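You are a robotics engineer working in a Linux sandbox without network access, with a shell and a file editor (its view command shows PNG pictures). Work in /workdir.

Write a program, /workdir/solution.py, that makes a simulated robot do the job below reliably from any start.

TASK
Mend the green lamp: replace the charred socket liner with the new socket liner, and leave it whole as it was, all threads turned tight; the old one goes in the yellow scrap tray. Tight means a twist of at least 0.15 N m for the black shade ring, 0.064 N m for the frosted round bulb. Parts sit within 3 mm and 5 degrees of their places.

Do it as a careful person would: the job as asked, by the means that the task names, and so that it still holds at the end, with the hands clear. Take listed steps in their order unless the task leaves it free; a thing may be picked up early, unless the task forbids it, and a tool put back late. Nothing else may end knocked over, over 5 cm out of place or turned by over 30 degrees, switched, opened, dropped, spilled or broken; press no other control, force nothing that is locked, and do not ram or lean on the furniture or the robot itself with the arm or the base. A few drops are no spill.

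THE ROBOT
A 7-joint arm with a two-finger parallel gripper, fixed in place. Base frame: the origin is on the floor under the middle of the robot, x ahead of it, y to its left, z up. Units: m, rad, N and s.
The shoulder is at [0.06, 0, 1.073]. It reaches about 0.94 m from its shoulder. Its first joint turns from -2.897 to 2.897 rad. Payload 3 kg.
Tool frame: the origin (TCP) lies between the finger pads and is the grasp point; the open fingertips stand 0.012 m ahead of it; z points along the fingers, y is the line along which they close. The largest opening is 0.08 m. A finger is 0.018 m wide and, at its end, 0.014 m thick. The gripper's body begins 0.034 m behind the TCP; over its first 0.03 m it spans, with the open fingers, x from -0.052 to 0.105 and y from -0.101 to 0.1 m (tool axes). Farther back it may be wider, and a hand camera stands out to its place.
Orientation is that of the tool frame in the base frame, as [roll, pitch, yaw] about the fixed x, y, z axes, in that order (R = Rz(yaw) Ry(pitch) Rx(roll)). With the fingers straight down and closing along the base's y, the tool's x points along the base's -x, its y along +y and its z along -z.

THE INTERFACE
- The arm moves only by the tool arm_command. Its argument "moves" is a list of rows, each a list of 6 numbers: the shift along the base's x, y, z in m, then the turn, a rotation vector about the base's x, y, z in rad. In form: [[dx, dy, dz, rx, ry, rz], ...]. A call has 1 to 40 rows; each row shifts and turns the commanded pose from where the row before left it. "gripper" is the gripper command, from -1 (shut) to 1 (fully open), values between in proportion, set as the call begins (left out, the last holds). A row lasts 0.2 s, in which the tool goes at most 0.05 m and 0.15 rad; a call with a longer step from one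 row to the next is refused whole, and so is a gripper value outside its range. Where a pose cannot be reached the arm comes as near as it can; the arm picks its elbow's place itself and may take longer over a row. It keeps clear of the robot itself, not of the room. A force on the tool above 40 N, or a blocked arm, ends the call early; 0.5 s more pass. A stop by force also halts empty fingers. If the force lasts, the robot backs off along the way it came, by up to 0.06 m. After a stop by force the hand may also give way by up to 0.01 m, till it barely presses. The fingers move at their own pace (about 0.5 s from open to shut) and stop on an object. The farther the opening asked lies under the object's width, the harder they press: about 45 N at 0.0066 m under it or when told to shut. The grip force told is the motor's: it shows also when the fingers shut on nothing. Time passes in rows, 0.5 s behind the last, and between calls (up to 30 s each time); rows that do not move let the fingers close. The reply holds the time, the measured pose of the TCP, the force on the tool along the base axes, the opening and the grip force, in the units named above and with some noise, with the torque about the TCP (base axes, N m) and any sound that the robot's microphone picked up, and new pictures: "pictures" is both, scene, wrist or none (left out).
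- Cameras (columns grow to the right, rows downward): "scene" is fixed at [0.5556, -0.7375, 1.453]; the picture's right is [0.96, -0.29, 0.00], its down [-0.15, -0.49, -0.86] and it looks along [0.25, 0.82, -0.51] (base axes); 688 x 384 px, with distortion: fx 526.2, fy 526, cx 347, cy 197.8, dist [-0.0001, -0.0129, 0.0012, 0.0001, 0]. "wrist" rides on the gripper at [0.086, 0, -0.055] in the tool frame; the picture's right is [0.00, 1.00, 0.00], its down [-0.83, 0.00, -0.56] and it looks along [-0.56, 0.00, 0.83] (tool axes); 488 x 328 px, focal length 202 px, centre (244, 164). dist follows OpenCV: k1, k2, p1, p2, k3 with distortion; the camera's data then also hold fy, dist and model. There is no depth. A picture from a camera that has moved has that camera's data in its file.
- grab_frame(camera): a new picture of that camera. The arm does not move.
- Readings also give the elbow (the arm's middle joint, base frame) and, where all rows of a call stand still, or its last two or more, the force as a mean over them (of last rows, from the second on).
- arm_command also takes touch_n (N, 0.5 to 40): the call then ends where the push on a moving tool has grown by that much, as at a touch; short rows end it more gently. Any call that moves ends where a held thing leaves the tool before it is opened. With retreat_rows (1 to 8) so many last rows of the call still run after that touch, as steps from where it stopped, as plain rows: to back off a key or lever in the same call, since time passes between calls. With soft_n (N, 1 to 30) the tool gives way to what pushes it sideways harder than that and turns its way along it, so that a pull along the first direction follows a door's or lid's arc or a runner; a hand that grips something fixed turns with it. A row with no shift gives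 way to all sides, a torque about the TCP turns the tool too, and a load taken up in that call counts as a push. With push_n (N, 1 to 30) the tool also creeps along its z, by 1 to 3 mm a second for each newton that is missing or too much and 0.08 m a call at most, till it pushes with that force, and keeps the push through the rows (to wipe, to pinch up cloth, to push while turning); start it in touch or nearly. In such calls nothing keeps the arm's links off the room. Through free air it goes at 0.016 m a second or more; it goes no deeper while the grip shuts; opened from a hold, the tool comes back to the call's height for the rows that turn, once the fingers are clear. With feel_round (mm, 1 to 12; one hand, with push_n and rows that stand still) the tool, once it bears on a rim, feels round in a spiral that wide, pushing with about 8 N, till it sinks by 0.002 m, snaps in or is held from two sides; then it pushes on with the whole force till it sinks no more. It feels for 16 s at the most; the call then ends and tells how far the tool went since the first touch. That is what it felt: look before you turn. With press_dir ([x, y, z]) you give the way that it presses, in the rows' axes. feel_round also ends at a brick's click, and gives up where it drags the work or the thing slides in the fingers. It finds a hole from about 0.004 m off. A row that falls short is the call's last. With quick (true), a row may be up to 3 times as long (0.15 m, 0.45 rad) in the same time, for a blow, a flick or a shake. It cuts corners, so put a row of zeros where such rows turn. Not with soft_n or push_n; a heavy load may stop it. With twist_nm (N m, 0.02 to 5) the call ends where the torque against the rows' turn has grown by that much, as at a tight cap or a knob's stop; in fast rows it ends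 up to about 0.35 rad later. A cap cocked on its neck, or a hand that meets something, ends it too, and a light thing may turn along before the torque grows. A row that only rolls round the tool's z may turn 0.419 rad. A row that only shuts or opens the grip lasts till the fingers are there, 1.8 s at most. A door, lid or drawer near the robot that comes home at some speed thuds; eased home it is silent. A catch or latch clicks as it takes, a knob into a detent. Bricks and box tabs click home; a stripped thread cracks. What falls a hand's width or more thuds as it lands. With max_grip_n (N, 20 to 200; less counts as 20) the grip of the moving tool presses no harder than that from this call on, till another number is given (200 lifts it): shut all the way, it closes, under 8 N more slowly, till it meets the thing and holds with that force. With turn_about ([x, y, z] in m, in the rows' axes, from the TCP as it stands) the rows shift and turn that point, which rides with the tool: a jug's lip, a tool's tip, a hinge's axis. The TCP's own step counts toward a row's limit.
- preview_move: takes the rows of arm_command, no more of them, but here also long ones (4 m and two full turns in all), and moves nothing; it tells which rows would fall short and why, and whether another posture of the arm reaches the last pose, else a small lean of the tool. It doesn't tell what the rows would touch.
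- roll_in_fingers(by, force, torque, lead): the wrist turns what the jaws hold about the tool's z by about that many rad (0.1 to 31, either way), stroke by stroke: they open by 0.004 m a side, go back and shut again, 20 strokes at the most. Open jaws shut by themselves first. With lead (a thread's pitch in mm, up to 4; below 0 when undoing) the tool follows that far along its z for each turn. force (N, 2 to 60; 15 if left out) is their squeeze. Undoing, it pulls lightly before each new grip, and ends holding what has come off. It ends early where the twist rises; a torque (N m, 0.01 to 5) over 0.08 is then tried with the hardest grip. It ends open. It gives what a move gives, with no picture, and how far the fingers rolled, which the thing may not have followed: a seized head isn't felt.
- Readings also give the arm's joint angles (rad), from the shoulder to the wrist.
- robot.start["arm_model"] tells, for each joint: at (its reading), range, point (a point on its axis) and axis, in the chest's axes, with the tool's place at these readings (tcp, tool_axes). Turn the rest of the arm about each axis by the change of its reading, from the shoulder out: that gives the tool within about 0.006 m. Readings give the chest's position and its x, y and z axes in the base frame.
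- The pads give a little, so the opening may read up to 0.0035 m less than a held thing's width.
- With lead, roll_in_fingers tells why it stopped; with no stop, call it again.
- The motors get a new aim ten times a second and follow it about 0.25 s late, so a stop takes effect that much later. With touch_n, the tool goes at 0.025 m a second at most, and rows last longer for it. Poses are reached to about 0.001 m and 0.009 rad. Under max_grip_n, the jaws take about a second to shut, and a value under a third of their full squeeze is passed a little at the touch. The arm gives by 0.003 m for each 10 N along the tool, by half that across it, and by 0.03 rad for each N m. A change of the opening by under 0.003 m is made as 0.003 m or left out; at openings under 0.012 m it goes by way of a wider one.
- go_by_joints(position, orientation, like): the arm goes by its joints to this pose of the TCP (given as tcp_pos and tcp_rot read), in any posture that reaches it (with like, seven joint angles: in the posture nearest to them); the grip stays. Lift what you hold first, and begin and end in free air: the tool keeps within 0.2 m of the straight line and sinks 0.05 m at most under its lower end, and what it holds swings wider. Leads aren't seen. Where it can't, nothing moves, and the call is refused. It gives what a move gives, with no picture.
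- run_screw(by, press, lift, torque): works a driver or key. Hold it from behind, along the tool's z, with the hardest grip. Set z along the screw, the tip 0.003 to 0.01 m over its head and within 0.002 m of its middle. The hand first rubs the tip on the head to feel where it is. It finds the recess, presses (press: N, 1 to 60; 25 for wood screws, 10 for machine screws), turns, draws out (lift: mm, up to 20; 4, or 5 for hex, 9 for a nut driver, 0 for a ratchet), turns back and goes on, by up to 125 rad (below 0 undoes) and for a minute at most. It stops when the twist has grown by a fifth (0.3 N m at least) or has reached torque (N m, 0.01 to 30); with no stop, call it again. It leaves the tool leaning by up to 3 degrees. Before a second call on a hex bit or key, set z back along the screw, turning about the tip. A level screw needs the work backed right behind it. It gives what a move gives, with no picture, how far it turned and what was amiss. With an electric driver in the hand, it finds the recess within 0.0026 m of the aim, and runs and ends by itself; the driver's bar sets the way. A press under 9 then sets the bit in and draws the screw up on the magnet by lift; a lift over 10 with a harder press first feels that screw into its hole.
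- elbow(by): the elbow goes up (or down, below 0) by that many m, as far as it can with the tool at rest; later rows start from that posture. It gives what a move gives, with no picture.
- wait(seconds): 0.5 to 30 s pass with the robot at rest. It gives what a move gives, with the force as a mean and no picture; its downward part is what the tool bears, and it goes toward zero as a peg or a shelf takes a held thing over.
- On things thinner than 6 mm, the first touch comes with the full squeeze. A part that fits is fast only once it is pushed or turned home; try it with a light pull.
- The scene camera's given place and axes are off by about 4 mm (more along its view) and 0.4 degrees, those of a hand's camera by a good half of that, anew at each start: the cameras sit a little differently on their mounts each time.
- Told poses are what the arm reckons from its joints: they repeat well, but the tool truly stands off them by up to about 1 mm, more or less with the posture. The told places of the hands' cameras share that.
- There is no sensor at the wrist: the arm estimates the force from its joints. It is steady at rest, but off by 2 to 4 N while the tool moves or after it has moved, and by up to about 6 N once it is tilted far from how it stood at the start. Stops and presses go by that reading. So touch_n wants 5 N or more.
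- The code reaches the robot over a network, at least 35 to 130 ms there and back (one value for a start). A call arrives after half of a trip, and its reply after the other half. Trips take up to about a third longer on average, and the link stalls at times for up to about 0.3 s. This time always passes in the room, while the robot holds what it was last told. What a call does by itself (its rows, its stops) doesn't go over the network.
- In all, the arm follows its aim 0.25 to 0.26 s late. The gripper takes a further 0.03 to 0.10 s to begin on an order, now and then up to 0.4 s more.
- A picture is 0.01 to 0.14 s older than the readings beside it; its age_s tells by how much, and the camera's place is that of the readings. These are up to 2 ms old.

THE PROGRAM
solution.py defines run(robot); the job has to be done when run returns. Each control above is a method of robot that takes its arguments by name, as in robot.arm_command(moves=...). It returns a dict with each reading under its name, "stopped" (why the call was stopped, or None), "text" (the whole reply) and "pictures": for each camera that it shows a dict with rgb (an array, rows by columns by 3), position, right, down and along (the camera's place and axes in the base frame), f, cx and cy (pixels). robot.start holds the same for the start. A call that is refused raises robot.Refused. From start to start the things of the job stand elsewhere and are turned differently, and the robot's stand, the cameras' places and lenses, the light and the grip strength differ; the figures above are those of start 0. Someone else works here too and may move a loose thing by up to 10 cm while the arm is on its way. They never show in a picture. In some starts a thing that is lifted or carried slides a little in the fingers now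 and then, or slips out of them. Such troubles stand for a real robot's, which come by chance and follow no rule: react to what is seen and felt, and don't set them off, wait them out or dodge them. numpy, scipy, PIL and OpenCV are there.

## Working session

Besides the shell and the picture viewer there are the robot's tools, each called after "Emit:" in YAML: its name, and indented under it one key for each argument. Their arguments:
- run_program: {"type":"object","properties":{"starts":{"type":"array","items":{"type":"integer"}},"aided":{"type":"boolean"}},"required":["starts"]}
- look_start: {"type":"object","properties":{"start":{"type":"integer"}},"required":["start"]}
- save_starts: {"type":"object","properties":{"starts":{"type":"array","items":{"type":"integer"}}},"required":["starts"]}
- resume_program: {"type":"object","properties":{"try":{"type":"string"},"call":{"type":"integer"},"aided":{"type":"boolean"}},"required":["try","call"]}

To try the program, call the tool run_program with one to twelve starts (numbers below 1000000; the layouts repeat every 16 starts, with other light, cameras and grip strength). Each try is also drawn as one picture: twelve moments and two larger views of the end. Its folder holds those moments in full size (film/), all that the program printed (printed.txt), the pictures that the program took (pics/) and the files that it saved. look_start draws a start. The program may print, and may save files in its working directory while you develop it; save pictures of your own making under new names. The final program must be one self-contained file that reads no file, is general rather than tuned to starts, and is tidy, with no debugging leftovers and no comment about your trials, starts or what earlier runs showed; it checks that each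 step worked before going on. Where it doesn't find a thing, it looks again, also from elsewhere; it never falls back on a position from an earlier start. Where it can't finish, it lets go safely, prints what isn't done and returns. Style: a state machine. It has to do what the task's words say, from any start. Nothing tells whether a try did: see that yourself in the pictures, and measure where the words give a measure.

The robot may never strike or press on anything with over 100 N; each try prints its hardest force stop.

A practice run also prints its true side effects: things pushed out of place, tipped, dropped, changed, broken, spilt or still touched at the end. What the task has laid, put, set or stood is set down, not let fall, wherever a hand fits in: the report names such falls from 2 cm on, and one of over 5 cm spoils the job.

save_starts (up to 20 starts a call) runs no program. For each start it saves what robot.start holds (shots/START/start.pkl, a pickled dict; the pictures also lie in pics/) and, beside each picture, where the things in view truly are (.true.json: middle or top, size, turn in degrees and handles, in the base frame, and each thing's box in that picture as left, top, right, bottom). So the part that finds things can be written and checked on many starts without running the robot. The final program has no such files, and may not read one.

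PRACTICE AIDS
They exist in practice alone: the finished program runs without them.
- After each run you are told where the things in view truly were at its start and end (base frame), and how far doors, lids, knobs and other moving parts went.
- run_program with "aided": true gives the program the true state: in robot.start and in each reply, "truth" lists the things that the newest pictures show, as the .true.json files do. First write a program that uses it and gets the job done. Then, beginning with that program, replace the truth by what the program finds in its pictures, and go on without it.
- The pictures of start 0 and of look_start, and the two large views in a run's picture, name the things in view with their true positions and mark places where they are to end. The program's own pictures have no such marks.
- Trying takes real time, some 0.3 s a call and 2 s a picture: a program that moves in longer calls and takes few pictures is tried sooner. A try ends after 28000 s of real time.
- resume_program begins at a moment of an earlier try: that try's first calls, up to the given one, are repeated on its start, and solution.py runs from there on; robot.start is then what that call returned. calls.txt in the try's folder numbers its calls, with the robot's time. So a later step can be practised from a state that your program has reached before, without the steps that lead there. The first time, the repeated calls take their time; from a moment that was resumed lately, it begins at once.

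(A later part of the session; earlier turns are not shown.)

View /workdir/runs/039_start34/film.png

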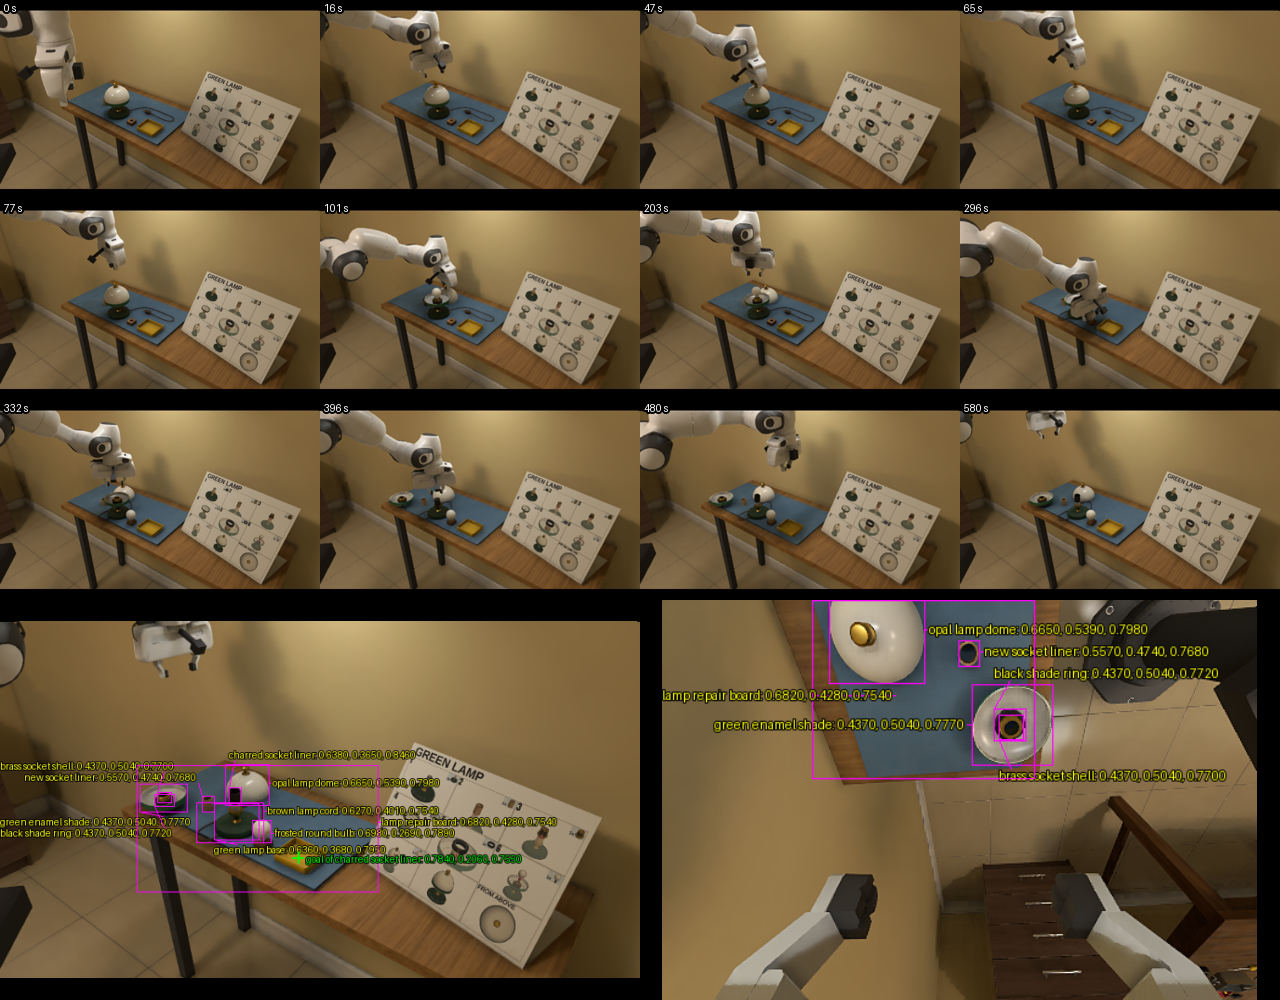

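```bash
cd /workdir; ls; ls dev src; wc -l src/*; cat src/a_head.py src/b_vision.py src/b_shapes.py
```

```text
dev
pics
runs
shots
solution.py
src
start0
dev:
ba.py
build.sh
dbg.py
drops.py
e1.py
e10.py
e11.py
e12.py
e13.py
e14.py
e15.py
e16.py
e17.py
e18.py
e19.py
e2.py
e20.py
e21.py
e22.py
e23.py
e24.py
e25.py
e26.py
e27.py
e3.py
e4.py
e5.py
e6.py
e7.py
e8.py
e9.py
ed.py
fault.py
faults.json
hook.py
lib.py
m_scene0.png
m_scene1.png
m_wrist0.png
m_wrist1.png
mk.sh
mk2.sh
mont.py
mounts.pkl
pk.py
t1.py
t2.py
tile.py
v.png
v1.py
v10.py
v10b.py
v11.py
v12.py
v13.py
v14.py
v15.py
v16.py
v2.png
v2.py
v3.py
v4.py
v5.py
v6.py
v7.py
v8.py
v9.py
vis.py
vlib.py

src:
a_head.py
b_shapes.py
b_vision.py
c_arm.py
d_bench.py
e_plan.py
f_job.py
   93 src/a_head.py
   22 src/b_shapes.py
  202 src/b_vision.py
  156 src/c_arm.py
  252 src/d_bench.py
  112 src/e_plan.py
  352 src/f_job.py
 1189 total
"""Mend the green lamp: take it apart, swap the charred socket liner for the new one, build it up again.

The dome is parked on the board and the bulb in its wooden block. The brass shell, the shade and the ring
come off and go back as one piece, called "shade" here. All parts are round, so they are found by fitting
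their outlines to the wrist camera's pictures. Lengths are in m, those of the outlines in mm.
"""
from collections import Counter
from contextlib import suppress
from enum import Enum
from functools import lru_cache

import cv2
import numpy as np
from scipy.spatial.transform import Rotation

UP = np.array([0.0, 0.0, 1.0])
FLAT = np.array([1.0, 1.0, 0.0])
FINGERS_DOWN = np.diag([-1.0, 1.0, -1.0])


class Setback(Exception):
    """A step did not work out; the state machine looks again and repeats it."""


# ---------------------------------------------------------------- geometry

def unit(v):
    v = np.asarray(v, float)
    return v / np.maximum(np.linalg.norm(v, axis=-1, keepdims=True), 1e-12)


def heading(angle):
    return np.array([np.cos(angle), np.sin(angle), 0.0])


def wrap(angle):
    return (angle + np.pi) % (2 * np.pi) - np.pi


def apart(a, b):
    """Distance on the level."""
    return np.linalg.norm(np.asarray(a)[..., :2] - np.asarray(b)[..., :2], axis=-1)


def square_grid(middle, spread, step):
    ticks = step * np.arange(-int(spread / step), int(spread / step) + 1)
    return middle + np.stack(np.meshgrid(ticks, ticks, [0.0]), -1)[:, :, 0]


def pose(point, yaw, tilt=0.0, roll=0.0):
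    """Hand pose. The wrist camera looks along yaw; tilt swings the fingertips that way, roll to its left."""
    return np.array([point[0], point[1], point[2], yaw, tilt, roll], float)


def frame(hand):
    return Rotation.from_euler("ZYX", [hand[3], -hand[4], hand[5]]).as_matrix() @ FINGERS_DOWN


def carried(points, hand):
    return hand[:3] + points @ frame(hand).T


def raised(hand, dz):
    moved = np.array(hand, float)
    moved[2] += dz
    return moved


def at_height(hand, z):
    return raised(hand, z - hand[2])


class Place:
    """Where a round part is: the middle of its lower end and the direction of its axis."""

    def __init__(self, foot, axis=UP):
        self.foot = np.array(foot, float)
        self.axis = unit(axis)
        side = unit(np.cross(self.axis, [1.0, 0, 0] if abs(self.axis[0]) < 0.9 else [0, 1.0, 0]))
        self.axes = np.array([side, np.cross(self.axis, side), self.axis])
        self.lean = np.arccos(np.clip(self.axis[2], -1, 1))

    def along(self, distance):
        return self.foot + distance * self.axis

    def local(self, points):
        return (points - self.foot) @ self.axes.T

    def seen_from(self, hand):
        return Place((self.foot - hand[:3]) @ frame(hand), self.axis @ frame(hand))

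    def carried_by(self, hand):
        return Place(carried(self.foot, hand), frame(hand) @ self.axis)


class Shape:
    """A body of revolution. `section` runs outward, up and inward again as (radius, height).
    `rims` are circles that show as edges: (radius, height, 1 if brighter inside or -1 if outside)."""

    AROUND = np.linspace(0, 2 * np.pi, 121)
    CELL = 0.00025
    MARGIN = 0.03

    def __init__(self, section, rims=()):
        self.section = np.array(section, float) / 1000
        self.rims = np.array(rims, float).reshape(-1, 3) / [1000, 1000, 1]
        self.radius, self.height = self.section.max(axis=0)
        skin = []
        for a, b in zip(self.section[:-1], self.section[1:]):
            normal = unit([b[1] - a[1], a[0] - b[0]])
            skin += [np.r_[point, normal] for point in np.linspace(a, b, int(np.linalg.norm(b - a) / 0.0015) + 2)]
        skin = np.array(skin)
        self.surface = np.concatenate([self.spun(skin[:, :2]), self.spun(skin[:, 2:])], -1)
        self.points = self.surface[::5, ::6, :3].reshape(-1, 3)
        size = (np.array([self.height + 2 * self.MARGIN, self.radius + self.MARGIN]) / self.CELL).astype(int)
        solid = np.zeros(size, np.uint8)
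        cv2.fillPoly(solid, [np.round((self.section + [0, self.MARGIN]) / self.CELL).astype(np.int32)], 1)
        self.field = self.CELL * (cv2.distanceTransform(1 - solid, cv2.DIST_L2, 5)
                                  - cv2.distanceTransform(solid, cv2.DIST_L2, 5))

    def spun(self, profile):
        r, z = profile[:, :1], profile[:, 1:2]
        return np.stack([r * np.cos(self.AROUND), r * np.sin(self.AROUND), z + 0 * self.AROUND], -1)

    def distance(self, points):
        """From the body to points in its own frame; below 0 inside."""
        column = np.minimum(np.hypot(points[..., 0], points[..., 1]) / self.CELL + 0.5, self.field.shape[1] - 1)
        row = np.clip((points[..., 2] + self.MARGIN) / self.CELL + 0.5, 0, self.field.shape[0] - 1)
        return self.field[row.astype(int), column.astype(int)]

    def hides(self, place, points, eye):
        """Which of the points lie behind this body, seen from the eye."""
        points, bound = place.local(points), np.hypot(self.radius, self.height / 2)
        rays = unit(place.local(eye) - points)
        to_middle = UP * self.height / 2 - points
        nearest = (to_middle * rays).sum(axis=1)
        hidden = (to_middle ** 2).sum(axis=1) - nearest ** 2 < bound ** 2
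        steps = np.maximum(nearest[hidden, None] + np.arange(-bound, bound, 0.001), 0.0015)
        probes = points[hidden, None] + rays[hidden, None] * steps[..., None]
        hidden[hidden] = (self.distance(probes) < -1.2 * self.CELL).any(axis=1)
        return hidden

    def edges(self, place, view, spacing=2.5):
        """Points of the outlines and rims in sight, their normals across the line of sight, their signs."""
        eye = place.local(view.position)
        ring = self.spun(self.rims).reshape(-1, 3)
        outward = unit(np.cross(np.cross(UP, ring), eye - ring)) * np.sign(eye[2] - ring[:, 2:])
        found = [np.c_[ring, outward, np.repeat(self.rims[:, 2], len(self.AROUND))]]
        facing = ((eye - self.surface[..., :3]) * self.surface[..., 3:]).sum(-1)
        for a, b in ((np.s_[:-1], np.s_[1:]), (np.s_[:, :-1], np.s_[:, 1:])):
            flips = facing[a] * facing[b] < 0
            share = (facing[a][flips] / (facing[a][flips] - facing[b][flips]))[:, None]
            found.append(np.c_[self.surface[a][flips] * (1 - share) + self.surface[b][flips] * share, 0 * share])
        found = np.vstack(found)
        points = place.foot + found[:, :3] @ place.axes
        pixels = view.project(points)[0]
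        keep = np.flatnonzero(view.sees(pixels))
        keep = keep[~self.hides(place, points[keep], view.position)]
        keep = keep[np.unique((pixels[keep] / spacing).astype(int) @ [4096, 1], return_index=True)[1]]
        for shape, where in view.blockers:
            keep = keep[~shape.hides(where, points[keep], view.position)]
        return points[keep], unit(found[keep, 3:6]) @ place.axes, found[keep, 6]


# ---------------------------------------------------------------- pictures

class View:
    """A picture with its camera, and what is known to stand in the way in it."""

    def __init__(self, picture, mount=np.zeros(6)):
        self.f = picture["f"]
        self.centre = np.array([picture["cx"], picture["cy"]]) - 0.5
        self.told = np.array(picture["position"]), unit([picture[k] for k in ("right", "down", "along")])
        self.remount(mount)
        self.rgb = cv2.GaussianBlur(picture["rgb"].astype(np.float32), (0, 0), 0.6)
        self.soft = cv2.GaussianBlur(self.rgb, (0, 0), 1.0)
        self.slopes = [cv2.Sobel(self.soft, cv2.CV_32F, dx, 1 - dx) / 8 for dx in (1, 0)]
        self.clear = np.zeros(self.rgb.shape[:2], np.uint8)
        self.clear[3:-12, 3:-3] = 1
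        self.blockers = []

    def remount(self, mount):
        """Correct the told camera by a shift and a turn in its own axes."""
        position, axes = self.told
        self.position = position + mount[:3] @ axes
        self.axes = Rotation.from_rotvec(mount[3:]).as_matrix().T @ axes

    def cover(self, corners):
        cv2.fillConvexPoly(self.clear, cv2.convexHull(self.project(corners)[0].astype(np.int32)), 0)

    def project(self, points):
        local = (points - self.position) @ self.axes.T
        depth = np.maximum(local[..., 2], 1e-3)
        return local[..., :2] * (self.f / depth)[..., None] + self.centre, depth

    def ray(self, pixel):
        return unit(np.r_[(np.asarray(pixel) - self.centre) / self.f, 1.0] @ self.axes)

    def on_level(self, pixel, z):
        ray = self.ray(pixel)
        return self.position + ray * (z - self.position[2]) / ray[2]

    @staticmethod
    def pick(image, pixels):
        grid = np.clip(pixels, -9, 2000).astype(np.float32).reshape(-1, pixels.shape[-2], 2)
        return cv2.remap(image, grid, None, cv2.INTER_LINEAR).reshape(pixels.shape[:-1] + image.shape[2:])

    def sees(self, pixels):
        return self.pick(self.clear, pixels) > 0

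    def shows(self, mask, points):
        """Whether the picture's mask is set where these points lie."""
        return self.pick(mask.astype(np.uint8) * self.clear, self.project(points)[0]) > 0

    def colour(self, points):
        return np.median(self.pick(self.rgb, self.project(points)[0]), axis=0)

    def blueness(self, against=0):
        """Blue against red (0) or green (1), counted from that of the bluest things in sight."""
        ratio = np.log((self.soft[..., 2] + 6) / (self.soft[..., against] + 6))
        return ratio - np.clip(np.percentile(ratio, 99), 0.2 - 0.2 * against, 0.7)

    def blue(self):
        return (self.blueness() > -0.28) & (self.blueness(1) > -0.22)

    def yellow(self):
        return self.blueness(1) < -0.9


def largest_patch(mask):
    """The outline of the largest patch in a mask, or None."""
    patches = cv2.findContours(mask.astype(np.uint8), cv2.RETR_EXTERNAL, cv2.CHAIN_APPROX_NONE)[0]
    return max(patches, key=cv2.contourArea) if patches else None


def sweep(shape, view, guess, spread, rise=0.0):
    """The best match among places up to `spread` aside of the guess and `rise` above or below it."""
    points, normals, signs = shape.edges(guess, view, spacing=3.5)
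    if len(points) < 8:
        return guess, 0.0
    step = 1.5 * np.linalg.norm(guess.along(shape.height / 2) - view.position) / view.f
    levels = step * np.arange(-int(rise / step), int(rise / step) + 1)
    shifts = np.vstack([square_grid(z * UP, spread, step).reshape(-1, 3) for z in levels])
    across = unit(normals @ view.axes[:2].T)
    scores = []
    for some in np.array_split(shifts, len(shifts) // 2000 + 1):
        gx, gy = (view.pick(slope, view.project(points + some[:, None])[0]) for slope in view.slopes)
        change = gx * across[:, :1] + gy * across[:, 1:]
        askew = np.linalg.norm(gx * across[:, 1:] - gy * across[:, :1], axis=-1)
        strength = np.linalg.norm(change, axis=-1) * (change.sum(-1) * signs <= 0)
        scores.append((np.maximum(strength - 1.5 * askew, 0) / (strength + 4)).sum(axis=1) / (len(points) + 4))
    scores = np.concatenate(scores)
    return Place(guess.foot + shifts[np.argmax(scores)], guess.axis), scores.max()


def edge_misses(view, edges, window):
    """For each edge point: how many pixels farther out the picture has its edge, and how strong that is."""
    points, normals, signs = edges
    across = unit(normals @ view.axes[:2].T)
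    offsets = np.arange(-window - 1, window + 1.25, 0.5)
    line = view.project(points)[0][:, None] + across[:, None] * offsets[:, None]
    beside = across[:, None, ::-1] * [1, -1]
    colours = sum(view.pick(view.rgb, line + k * beside) for k in (-1, 0, 1)) / 3
    change = colours[:, 2:] - colours[:, :-2]
    strength = np.linalg.norm(change, axis=-1) * (change.sum(-1) * signs[:, None] <= 0)
    before, here, after = strength[:, :-2], strength[:, 1:-1], strength[:, 2:]
    peaks = np.where((here >= before) & (here > after), here, 0)
    best = np.argmax(np.sqrt(peaks) * np.exp(-0.5 * (offsets[2:-2] / window) ** 2), axis=1)
    before, here, after, peak = (x[np.arange(len(best)), best] for x in (before, here, after, peaks))
    return offsets[2:-2][best] + 0.25 * (after - before) / np.maximum(2 * here - before - after, 1e-3), peak


def fit(shape, view, guess, height, lean):
    """Pull the shape onto the picture's edges; the guess may be off by about that height and lean.
    Returns the place and the share of the shape's edges that the picture bears out."""
    loose = np.array([0.01, 0.01, height, lean, lean, 0.3])
    place, support = guess, 0.0
    for window in (3.0, 3.0, 2.5, 2.0, 1.5, 1.5):
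        points, normals, _ = edges = shape.edges(place, view)
        if len(points) < 10:
            return guess, 0.0
        misses, strength = edge_misses(view, edges, window)
        weights = strength ** 2 / (strength ** 2 + 5 ** 2)
        middle = place.along(shape.height / 2)
        scale = view.f / view.project(points)[1] / np.linalg.norm(normals @ view.axes[:2].T, axis=1)
        rows = np.c_[normals, np.cross(points - middle, normals)] * scale[:, None]
        off = np.r_[middle - guess.along(shape.height / 2), np.cross(guess.axis, place.axis)]
        change = np.zeros(6)
        for _ in range(4):
            weighted = rows.T * weights / (1 + ((misses - rows @ change) / (0.5 * window)) ** 2) ** 2
            change = np.linalg.solve(weighted @ rows + np.diag(loose ** -2), weighted @ misses - off / loose ** 2)
        support = np.mean(weights * (np.abs(misses - rows @ change) < 0.7))
        axis = Rotation.from_rotvec(change[3:]).apply(place.axis)
        place = Place(middle + change[:3] - axis * shape.height / 2, axis)
    return place, support


# ---------------------------------------------------------------- the things

DOME = Shape([(0, 0), (54, 0), (54, 7.5), (62, 7.5), (62.1, 10.2), (61.4, 19.8), (59, 29.4), (55.2, 38), (50.5, 45.5),
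              (44.4, 52.6), (36.6, 59), (28.5, 63.9), (18.7, 67.4), (11.5, 69.9), (11, 71.1), (5.9, 73.6), (6, 78.1),
              (10.9, 82.3), (11.8, 90.3), (8.9, 94.3), (0, 94.4)])
BULB = Shape([(0, 0), (2.9, 0), (6.8, 3.8), (6.7, 21.6), (7.8, 22.6), (9.6, 26.9), (13, 33), (16.7, 38)]
             + [(22.55 * np.cos(a), 53.3 + 22.55 * np.sin(a)) for a in np.radians(np.arange(-30, 91, 10))])
LINER = Shape([(11.3, 0), (14.2, 0), (14.3, 35.3), (11.3, 34.6), (11.3, 0)], rims=[(11.3, 34.6, -1)])
SHADE = Shape([(12, 0), (20, 0), (20, 11), (47, 13), (55.7, 22.5), (62, 25.2), (61.6, 40.7), (60.2, 40.2),
               (58, 28), (48, 17), (17.5, 15), (18, 36.4), (16.3, 39.2), (11.8, 39.3), (12, 0)],
              rims=[(61.6, 40.7, 1), (60.2, 40.2, -1), (11.8, 39.3, -1)])
BASE = Shape([(0, 0), (57.3, 0), (57.7, 10.6), (54.6, 16.8), (12, 22), (6.6, 26), (6.6, 41), (16.9, 44.7),
              (19.1, 54.6), (11.1, 54.4), (11, 87.5), (7.2, 87.4), (7.2, 72), (0, 72)], rims=[(7.2, 87.4, -1)])
HOLE = Shape([(7.5, 17.9), (7.6, 18)], rims=[(7.5, 18, -1)])
BLOCK = Shape([(7.5, 0), (21, 0), (21, 18), (7.5, 18), (7.5, 0)])
TRAY = Shape([(0, 0), (56, 0), (56, 22), (38, 22), (38, 4), (0, 4)])
FINGER_OUTLINE = np.array([[x, y, z] for x in (-0.009, 0.009) for y, z in
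                           ((0.001, 0.013), (0.015, 0.013), (0.001, -0.012), (0.006, -0.04), (0.04, -0.04))])
TRAY_HALF = np.array([0.049, 0.041])
LIKELY, SURE = 0.42, 0.65
```

```bash
cd /workdir; cat src/c_arm.py src/d_bench.py
```

```text
# ---------------------------------------------------------------- the arm

class Arm:
    """Moves the tool to absolute poses and keeps track of what has been commanded."""

    def __init__(self, robot):
        self.robot = robot
        model = robot.start["arm_model"]
        points = np.array(model["point"])
        self.shoulder = np.array(robot.start["chest position"]) + points[1] @ np.array(robot.start["chest axes"])
        self.stretch = np.linalg.norm(points[3] - points[1]) + np.linalg.norm(points[4] - points[3])
        to_tcp = np.array(model["tcp"]) - points[5]
        self.hand_length = to_tcp @ unit(model["axis"][6])
        self.wrist_offset = np.sqrt(to_tcp @ to_tcp - self.hand_length ** 2)
        self.heard = ""
        self.read(robot.start)
        self.aim = self.at.copy()

    def read(self, reply):
        self.reply = reply
        turn = Rotation.from_euler("xyz", reply["tcp_rot"]).as_matrix() @ FINGERS_DOWN
        yaw, pitch, roll = Rotation.from_matrix(turn).as_euler("ZYX")
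        joints = reply["joint angles"]
        rough = self.bearing(reply["tcp_pos"]) - joints[6]
        self.at = pose(reply["tcp_pos"], rough + wrap(yaw - rough), -pitch, roll)
        self.width = reply["gripper_width"]
        self.force = np.array(reply["ft_force"])
        self.stopped = reply.get("stopped") or ""
        self.heard += " ".join(line for line in reply["text"].split("\n") if line.startswith("heard"))

    def bearing(self, point):
        return np.arctan2(point[1] - self.shoulder[1], point[0] - self.shoulder[0])

    def slack(self, p):
        """How much the arm could still stretch at this pose; below 0 it is out of reach."""
        along = frame(p)[:, 2]
        flange = p[:3] - self.hand_length * along
        inward = self.shoulder - flange
        wrist = flange + self.wrist_offset * unit(inward - along * (inward @ along))
        return self.stretch - 0.003 - np.linalg.norm(wrist - self.shoulder)

    def within_reach(self, p):
        p = p.copy()
        p[:3] += min(1.1 * self.slack(p), 0) * heading(self.bearing(p))
        return p

    def usable_yaws(self, point, yaws):
        """Those of the headings that the last joint allows, counted within its range."""
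        middle = self.bearing(point) + 0.75
        off = wrap(np.asarray(yaws) - middle)
        return middle + off[np.abs(off) < 2.4]

    def move(self, *targets, step=0.035, turn=0.13, rest=1, **options):
        """Go through the poses on straight lines. Returns why the motion stopped early, or ''."""
        rows, ends, here = [], [], self.aim
        for target in targets:
            change = target - here
            spin_only = np.abs(change[[0, 1, 2, 4, 5]]).max() < 1e-9 and np.abs(here[4:]).max() < 1e-9
            limit = 0.4 if spin_only and turn >= 0.13 else turn
            count = max(np.linalg.norm(change[:3]) / step, np.abs(change[3:]).sum() / limit, 1)
            for share in np.linspace(0, 1, int(np.ceil(count)) + 1)[1:]:
                last = ends[-1] if ends else self.aim
                ends.append(here + share * change)
                spin = Rotation.from_matrix(frame(ends[-1]) @ frame(last).T).as_rotvec()
                rows.append([float(x) for x in np.round(np.r_[ends[-1][:3] - last[:3], spin], 7)])
            here = target
        rows += [[0.0] * 6] * rest
        ends += [here] * rest
        pictures = options.pop("pictures", None)
        for first in range(0, len(rows), 40):
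            if pictures and first + 40 >= len(rows):
                options["pictures"] = pictures
            start, end = self.aim, ends[min(first + 40, len(rows)) - 1]
            self.read(self.robot.arm_command(moves=rows[first:first + 40], **options))
            self.aim = end.copy()
            if self.stopped:
                self.aim = self.at.copy()
                if "row's line" in self.stopped and len(targets) == 1:
                    line = end - start
                    self.aim = start + line * ((self.at - start)[:3] @ line[:3]) / max(line[:3] @ line[:3], 1e-12)
                break
        return self.stopped

    def go(self, *targets, **options):
        """A move through free air, which must arrive."""
        for _ in range(3):
            if self.move(*targets, **options):
                raise Setback("a move was stopped: " + self.stopped)
            miss = self.at - targets[-1]
            if np.linalg.norm(miss[:3]) < 0.0015 and np.abs(miss[3:]).max() < 0.013:
                return
            self.aim = self.at.copy()
            targets = targets[-1:]
        if np.linalg.norm(miss[:3]) > 0.004:
            raise Setback("the arm does not reach its aim")

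    def open(self, width, **options):
        self.move(self.aim, gripper=float(width / 0.04 - 1), **options)

    def shut(self, force, **options):
        self.move(self.aim, gripper=-1.0, max_grip_n=force, **options)
        return self.width

    def lower(self, z, touch=7.0):
        """Go straight down until something bears the hand. Returns False if it got to z without that."""
        stop = None
        while self.move(at_height(self.aim, z), step=0.005, rest=0, touch_n=touch):
            if "force on the tool changed" not in self.stopped:
                raise Setback("lowering was stopped: " + self.stopped)
            if stop is not None and stop - self.at[2] < 0.001:
                return True
            stop = self.at[2]
        return False

    def press(self, force):
        """Push down in small steps until something snaps home or that force is reached, then ease off."""
        self.heard, unloaded = "", self.force[2]
        for _ in range(20):
            if self.move(raised(self.aim, -0.0015), rest=2) or "snap" in self.heard or self.force[2] - unloaded > force:
                break
        self.move(at_height(self.aim, self.at[2]))

    def turn_to_stop(self, most):
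        """Turn clockwise in small steps until the torque at rest stands well out of its estimate's wavering."""
        for _ in range(int(most / 0.02)):
            self.move(pose(self.aim, self.aim[3] - 0.02), rest=2)
            if self.reply["moment"][2] > 0.36:
                self.move(pose(self.aim, self.at[3]))
                return True
        return False

    def roll(self, **options):
        self.read(self.robot.roll_in_fingers(**options))
        self.aim = self.at.copy()
        return self.stopped


def box_points(x, y, z, gap=0.008):
    """Points on the walls and the front face of a box in the tool frame."""
    axes = [np.linspace(a, b, int(np.ceil((b - a) / gap)) + 1) for a, b in (x, y, z)]
    grid = np.stack(np.meshgrid(*axes, indexing="ij"), -1).reshape(-1, 3)
    return grid[np.isin(grid[:, 0], x) | np.isin(grid[:, 1], y) | (grid[:, 2] == z[1])]


HAND_BODY = np.vstack([box_points((-0.032, 0.032), (-0.101, 0.101), (-0.09, -0.034), 0.014),
                       box_points((0.032, 0.105), (-0.022, 0.022), (-0.08, -0.034), 0.014),
                       box_points((-0.052, -0.032), (-0.045, 0.045), (-0.08, -0.034), 0.014)])


@lru_cache
def hand_points(width):
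    finger = np.vstack([box_points((-0.009, 0.009), (width / 2, width / 2 + 0.014), (-0.008, 0.012)),
                        box_points((-0.011, 0.011), (width / 2, width / 2 + 0.031), (-0.034, -0.016), 0.012)])
    return np.vstack([HAND_BODY, finger, finger * [1, -1, 1]])


# ---------------------------------------------------------------- what is where

class Thing:
    """`seat`: the height of its foot in the lamp. `grip`: the height of the fingers over its foot. `width`: what
    they then read. `opening` and `force`: how they come and squeeze. `tilt`: the most the hand may be tilted."""

    def __init__(self, name, shape, seat=None, grip=0.0, width=0.0, opening=0.0, force=200, tilt=0.0, outline=None):
        self.name, self.shape, self.outline, self.seat = name, shape, outline or shape, seat
        self.grip, self.width, self.opening, self.force, self.tilt = grip, width, opening, force, tilt
        self.place = None
        self.play = 0.0003 if outline else 0.005
        self.seated, self.lost = False, True
        self.spin = 0.0


class Rectangle:
    """The smallest level rectangle round some points. Its second axis is the short one, away from the robot."""

    def __init__(self, points):
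        middle, size, angle = cv2.minAreaRect(points[:, :2].astype(np.float32))
        self.middle = np.r_[middle, points[0, 2]]
        self.half = np.sort(size)[::-1] / 2
        across = heading(np.radians(angle + 90 * (size[0] > size[1])))
        across *= np.sign(across @ self.middle)
        self.axes = np.array([np.cross(across, UP), across])
        self.yaw = np.arctan2(across[1], across[0])

    def local(self, points):
        return (points - self.middle) @ self.axes.T

    def inside_by(self, points):
        return (self.half - np.abs(self.local(points))).min(axis=-1)

    def grid(self, step, beyond=0.0):
        along, across = (np.linspace(-x, x, int(2 * x / step) + 2) for x in self.half + beyond)
        return self.middle + np.stack(np.meshgrid(along, across), -1).reshape(-1, 2) @ self.axes


def rectangle_of(mask, grid):
    patch = largest_patch(mask)
    return None if patch is None else Rectangle(grid[patch[:, 0, 1], patch[:, 0, 0]])


def board_in(view, level):
    """The blue board as one picture shows it, if it lay at that level."""
    grid = square_grid(view.position * FLAT + level * UP, 2.0, 0.008)
    board = rectangle_of(view.shows(view.blue(), grid), grid)
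    return board if board and board.half.prod() > 0.01 else None


def dome_in(view):
    """The dome is the largest bright round patch over the board."""
    blue, brightness = view.blue(), view.soft.sum(axis=-1)
    board = cv2.fillConvexPoly(np.zeros_like(view.clear), cv2.convexHull(largest_patch(blue)), 1)
    pale = board & ~blue & ~view.yellow() & (brightness > np.median(brightness[blue]))
    _, radius, _, pixel = cv2.minMaxLoc(cv2.distanceTransform(pale.astype(np.uint8), cv2.DIST_L2, 5))
    best = None, 0.0
    for size in (0.048, 0.054, 0.06):
        guess = Place(view.position + view.ray(pixel) * view.f * size / max(radius, 1) - 0.022 * UP)
        found = fit(DOME, view, sweep(DOME, view, guess, 0.025, 0.012)[0], 0.02, 0.002)
        best = max(best, found, key=lambda x: x[1])
    return best[0] if best[1] > SURE else None


def calibrate(views, dome):
    """The camera's true mount and the dome's true place, from views of it with the hand turned in many ways."""
    mount, loose = np.zeros(6), np.array([0.002, 0.002, 0.004, 0.004, 0.004, 0.004])
    for spread in (0.015, 0.004):
        rows, sides = [np.c_[np.zeros((6, 3)), np.diag(1 / loose)]], [-mount / loose]
        for view in views:
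            view.remount(mount)
            place, support = fit(DOME, view, sweep(DOME, view, dome, spread, spread)[0], 0.02, 0.002)
            if support > SURE:
                middle = place.along(0.035)
                rows.append(np.c_[np.eye(3), -view.axes.T, -np.cross(view.axes, middle - view.position).T] / 0.0004)
                sides.append(middle / 0.0004)
        if len(rows) <= len(views):
            raise Setback("the dome does not show well from all sides")
        solution = np.linalg.lstsq(np.vstack(rows), np.concatenate(sides), rcond=None)[0]
        dome, mount = Place(solution[:3] - 0.035 * UP), mount + solution[3:]
    for view in views:
        view.remount(mount)
    return mount, dome


class Bench:
    """What the robot knows of the board and the things on it."""

    TILE = 0.06

    def __init__(self, dome, views):
        self.base = Thing("lamp", BASE, 0.0)
        self.dome = Thing("dome", DOME, 0.087, 0.087, 0.0228, 0.05, tilt=0.6)
        self.bulb = Thing("bulb", BULB, 0.072, 0.0533, 0.0435, 0.062, force=25)
        self.shade = Thing("shade", SHADE, 0.054, 0.03, 0.049, 0.06, tilt=0.1)
        self.old = Thing("charred liner", LINER, 0.054, 0.022, 0.028, 0.036, force=20, tilt=0.6)
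        self.new = Thing("new liner", LINER, 0.054, 0.022, 0.028, 0.04, force=20, tilt=0.6)
        self.tray = Thing("scrap tray", TRAY)
        self.block = Thing("bulb block", BLOCK, outline=HOLE)
        self.things = [self.base, self.dome, self.bulb, self.shade, self.old, self.tray, self.block, self.new]
        self.held, self.grip = None, None
        self.base.place = Place(dome.foot - self.dome.seat * UP)
        self.level = self.base.place.foot[2]
        for part in (self.base, self.dome, self.bulb, self.shade, self.old):
            part.place, part.seated, part.lost = self.seat(part), True, False
        grid = square_grid(self.base.place.foot, 0.6, 0.004)
        blue = np.any([view.shows(view.blue(), grid) for view in views], axis=0)
        self.board = rectangle_of(blue, grid)
        self.clutter = grid[~blue & (self.board.inside_by(grid) > 0.012)]

    def seat(self, part, over=0.0):
        return Place(self.base.place.along(part.seat + over))

    def marker(self):
        """The part by which the lamp is best seen."""
        return next(part for part in (self.dome, self.shade, self.base) if part.seated)

    def next_on_lamp(self, thing):
        """Whether the lamp is built up just to where this thing goes."""
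        layers = ((), (self.old, self.new), (self.shade,), (self.bulb,), (self.dome,), ())
        return thing in layers[sum(part.seated for part in self.things)]

    def scrapped(self):
        return apart(self.old.place.foot, self.tray.place.foot) < 0.035 and self.old.place.foot[2] < self.level + 0.024

    def bodies(self, *without):
        return [(thing.shape, thing.place) for thing in self.things if not thing.lost and thing not in without]

    def tray_side(self):
        return self.board.axes[0] * np.sign((self.tray.place.foot - self.base.place.foot) @ self.board.axes[0])

    def gaps(self, points, *without):
        """From the points to each thing."""
        return [shape.distance(place.local(points)).min() for shape, place in self.bodies(*without)]

    def wall_gaps(self, points):
        """From the points to the board, and to what stands behind it and beyond its end with the tray."""
        offsets = points - self.board.middle
        return [offsets[:, 2].min() + 0.006, self.board.half[1] + 0.03 - (offsets @ self.board.axes[1]).max(),
                self.board.half[0] + 0.025 - (offsets @ self.tray_side()).max()]

    def pick_up(self, part, grip, hand):
        self.held, self.grip = part, grip
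        part.seated = False
        part.spin -= hand[3]

    def release(self, hand):
        part, self.held = self.held, None
        part.place = Place(self.grip.carried_by(hand).foot)
        part.spin += hand[3]

    def settle(self, thing, place):
        """Note a thing's new place; a part of the lamp takes the whole lamp along."""
        thing.lost = False
        if not thing.seated:
            thing.place = place
            return
        shift = (place.foot - self.base.place.foot) * FLAT
        for part in self.things:
            if part.seated:
                part.place = Place(part.place.foot + shift)

    def in_sight(self, thing, place, view):
        """Those points of a thing at this place that nothing else hides, and their share."""
        points = place.foot + thing.outline.points @ place.axes
        shown = view.sees(view.project(points)[0])
        for shape, where in self.bodies(thing):
            shown &= ~shape.hides(where, points, view.position)
        return points[shown], shown.mean()

    def match(self, thing, view, guess, spread, rise=0.0, height=0.005):
        view.blockers = self.bodies(thing)
        return fit(thing.outline, view, sweep(thing.outline, view, guess, spread, rise)[0], height, 0.01)

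    def measure_grip(self, view, hand):
        """How the held part sits in the fingers: it may have slid down, or swung about the pads."""
        part, expected = self.held, self.grip.carried_by(hand)
        view.blockers, tries = [], []
        for angle in 0.06 * np.arange(-4, 5):
            swing = Rotation.from_rotvec(angle * frame(hand)[:, 1])
            guess = Place(hand[:3] + swing.apply(expected.foot - hand[:3]), swing.apply(expected.axis))
            place, score = sweep(part.shape, view, guess, 0.002, 0.02)
            tries.append((score - 0.5 * abs(angle), place))
        place, support = fit(part.shape, view, max(tries, key=lambda x: x[0])[1], 0.01, 0.01)
        if support > LIKELY:
            self.grip = place.seen_from(hand)
        part.place = self.grip.carried_by(hand)

    def follow(self, thing, view, exactly=False):
        """Correct a thing's place by a picture. False if it should show there and does not."""
        points, share = self.in_sight(thing, thing.place, view)
        if thing is self.tray:
            place = self.tray_in(view)
            if place is None:
                return share < 0.45 or view.shows(view.yellow(), points).mean() > 0.5
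        elif share < 0.45:
            return True
        else:
            place, support = self.match(thing, view, thing.place, 0.012, height=0.002 if thing.seated else thing.play)
            if support < LIKELY:
                return False
        if exactly or apart(place.foot, thing.place.foot) > 0.006:
            self.settle(thing, place)
        return True

    def height_in_lamp(self, part, view, least=LIKELY):
        """How far a part on the lamp's axis stands over its seat, or None if it does not show there."""
        place, support = self.match(part, view, self.seat(part, 0.004), 0.0, 0.012)
        if support < least or apart(place.foot, self.base.place.foot) > 0.004:
            return None
        over = place.foot[2] - self.level - part.seat
        part.place, part.lost = self.seat(part, over), False
        return over

    def tray_in(self, view):
        grid, yellow = square_grid(self.board.middle, 0.4, 0.0015), view.yellow()
        tray = rectangle_of(view.shows(yellow, grid + 0.002 * UP) & view.shows(yellow, grid + 0.021 * UP), grid)
        return Place(tray.middle) if tray and np.abs(tray.half - TRAY_HALF).max() < 0.004 else None

    def looks_like(self, thing, place, view):
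        """The charred liner is dark, all else is light, and only the board is blue and the tray yellow."""
        points, share = self.in_sight(thing, place, view)
        blue = view.blue()
        if share < 0.45 or not blue.any() or view.shows(blue | view.yellow(), points).mean() > 0.3:
            return False
        red = np.percentile(view.pick(view.rgb, view.project(points)[0])[:, 0], 80)
        return (red < 0.65 * np.median(view.soft[blue, 2])) == (thing is self.old)

    def scan(self, thing, view):
        """The best place for a thing in a whole picture, with its support."""
        if thing is self.tray:
            place = self.tray_in(view)
            return place, float(place is not None)
        view.blockers = self.bodies(*(part for part in self.things if part.seated and thing.seated))
        lift = thing.seat * UP if thing.seated else 0
        guesses = [Place(point + lift) for point in self.board.grid(self.TILE, 0.02)]
        hits = sorted((sweep(thing.outline, view, guess, 0.55 * self.TILE) for guess in guesses), key=lambda x: -x[1])
        fits = [fit(thing.outline, view, place, thing.play, 0.01) for place, _ in hits[:8]]
        fits = [(place, support) for place, support in fits if support > SURE and self.looks_like(thing, place, view)]
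        return max(fits, key=lambda x: x[1], default=(None, 0.0))

    def find(self, thing, views):
        """Look for a lost thing in these pictures: back on the lamp, or anywhere on the board."""
        if self.next_on_lamp(thing) and any(self.height_in_lamp(thing, view, SURE) is not None for view in views):
            thing.seated = True
            return True
        place, support = max((self.scan(thing, view) for view in views), key=lambda x: x[1])
        if place:
            self.settle(thing, place)
        return bool(place)
```

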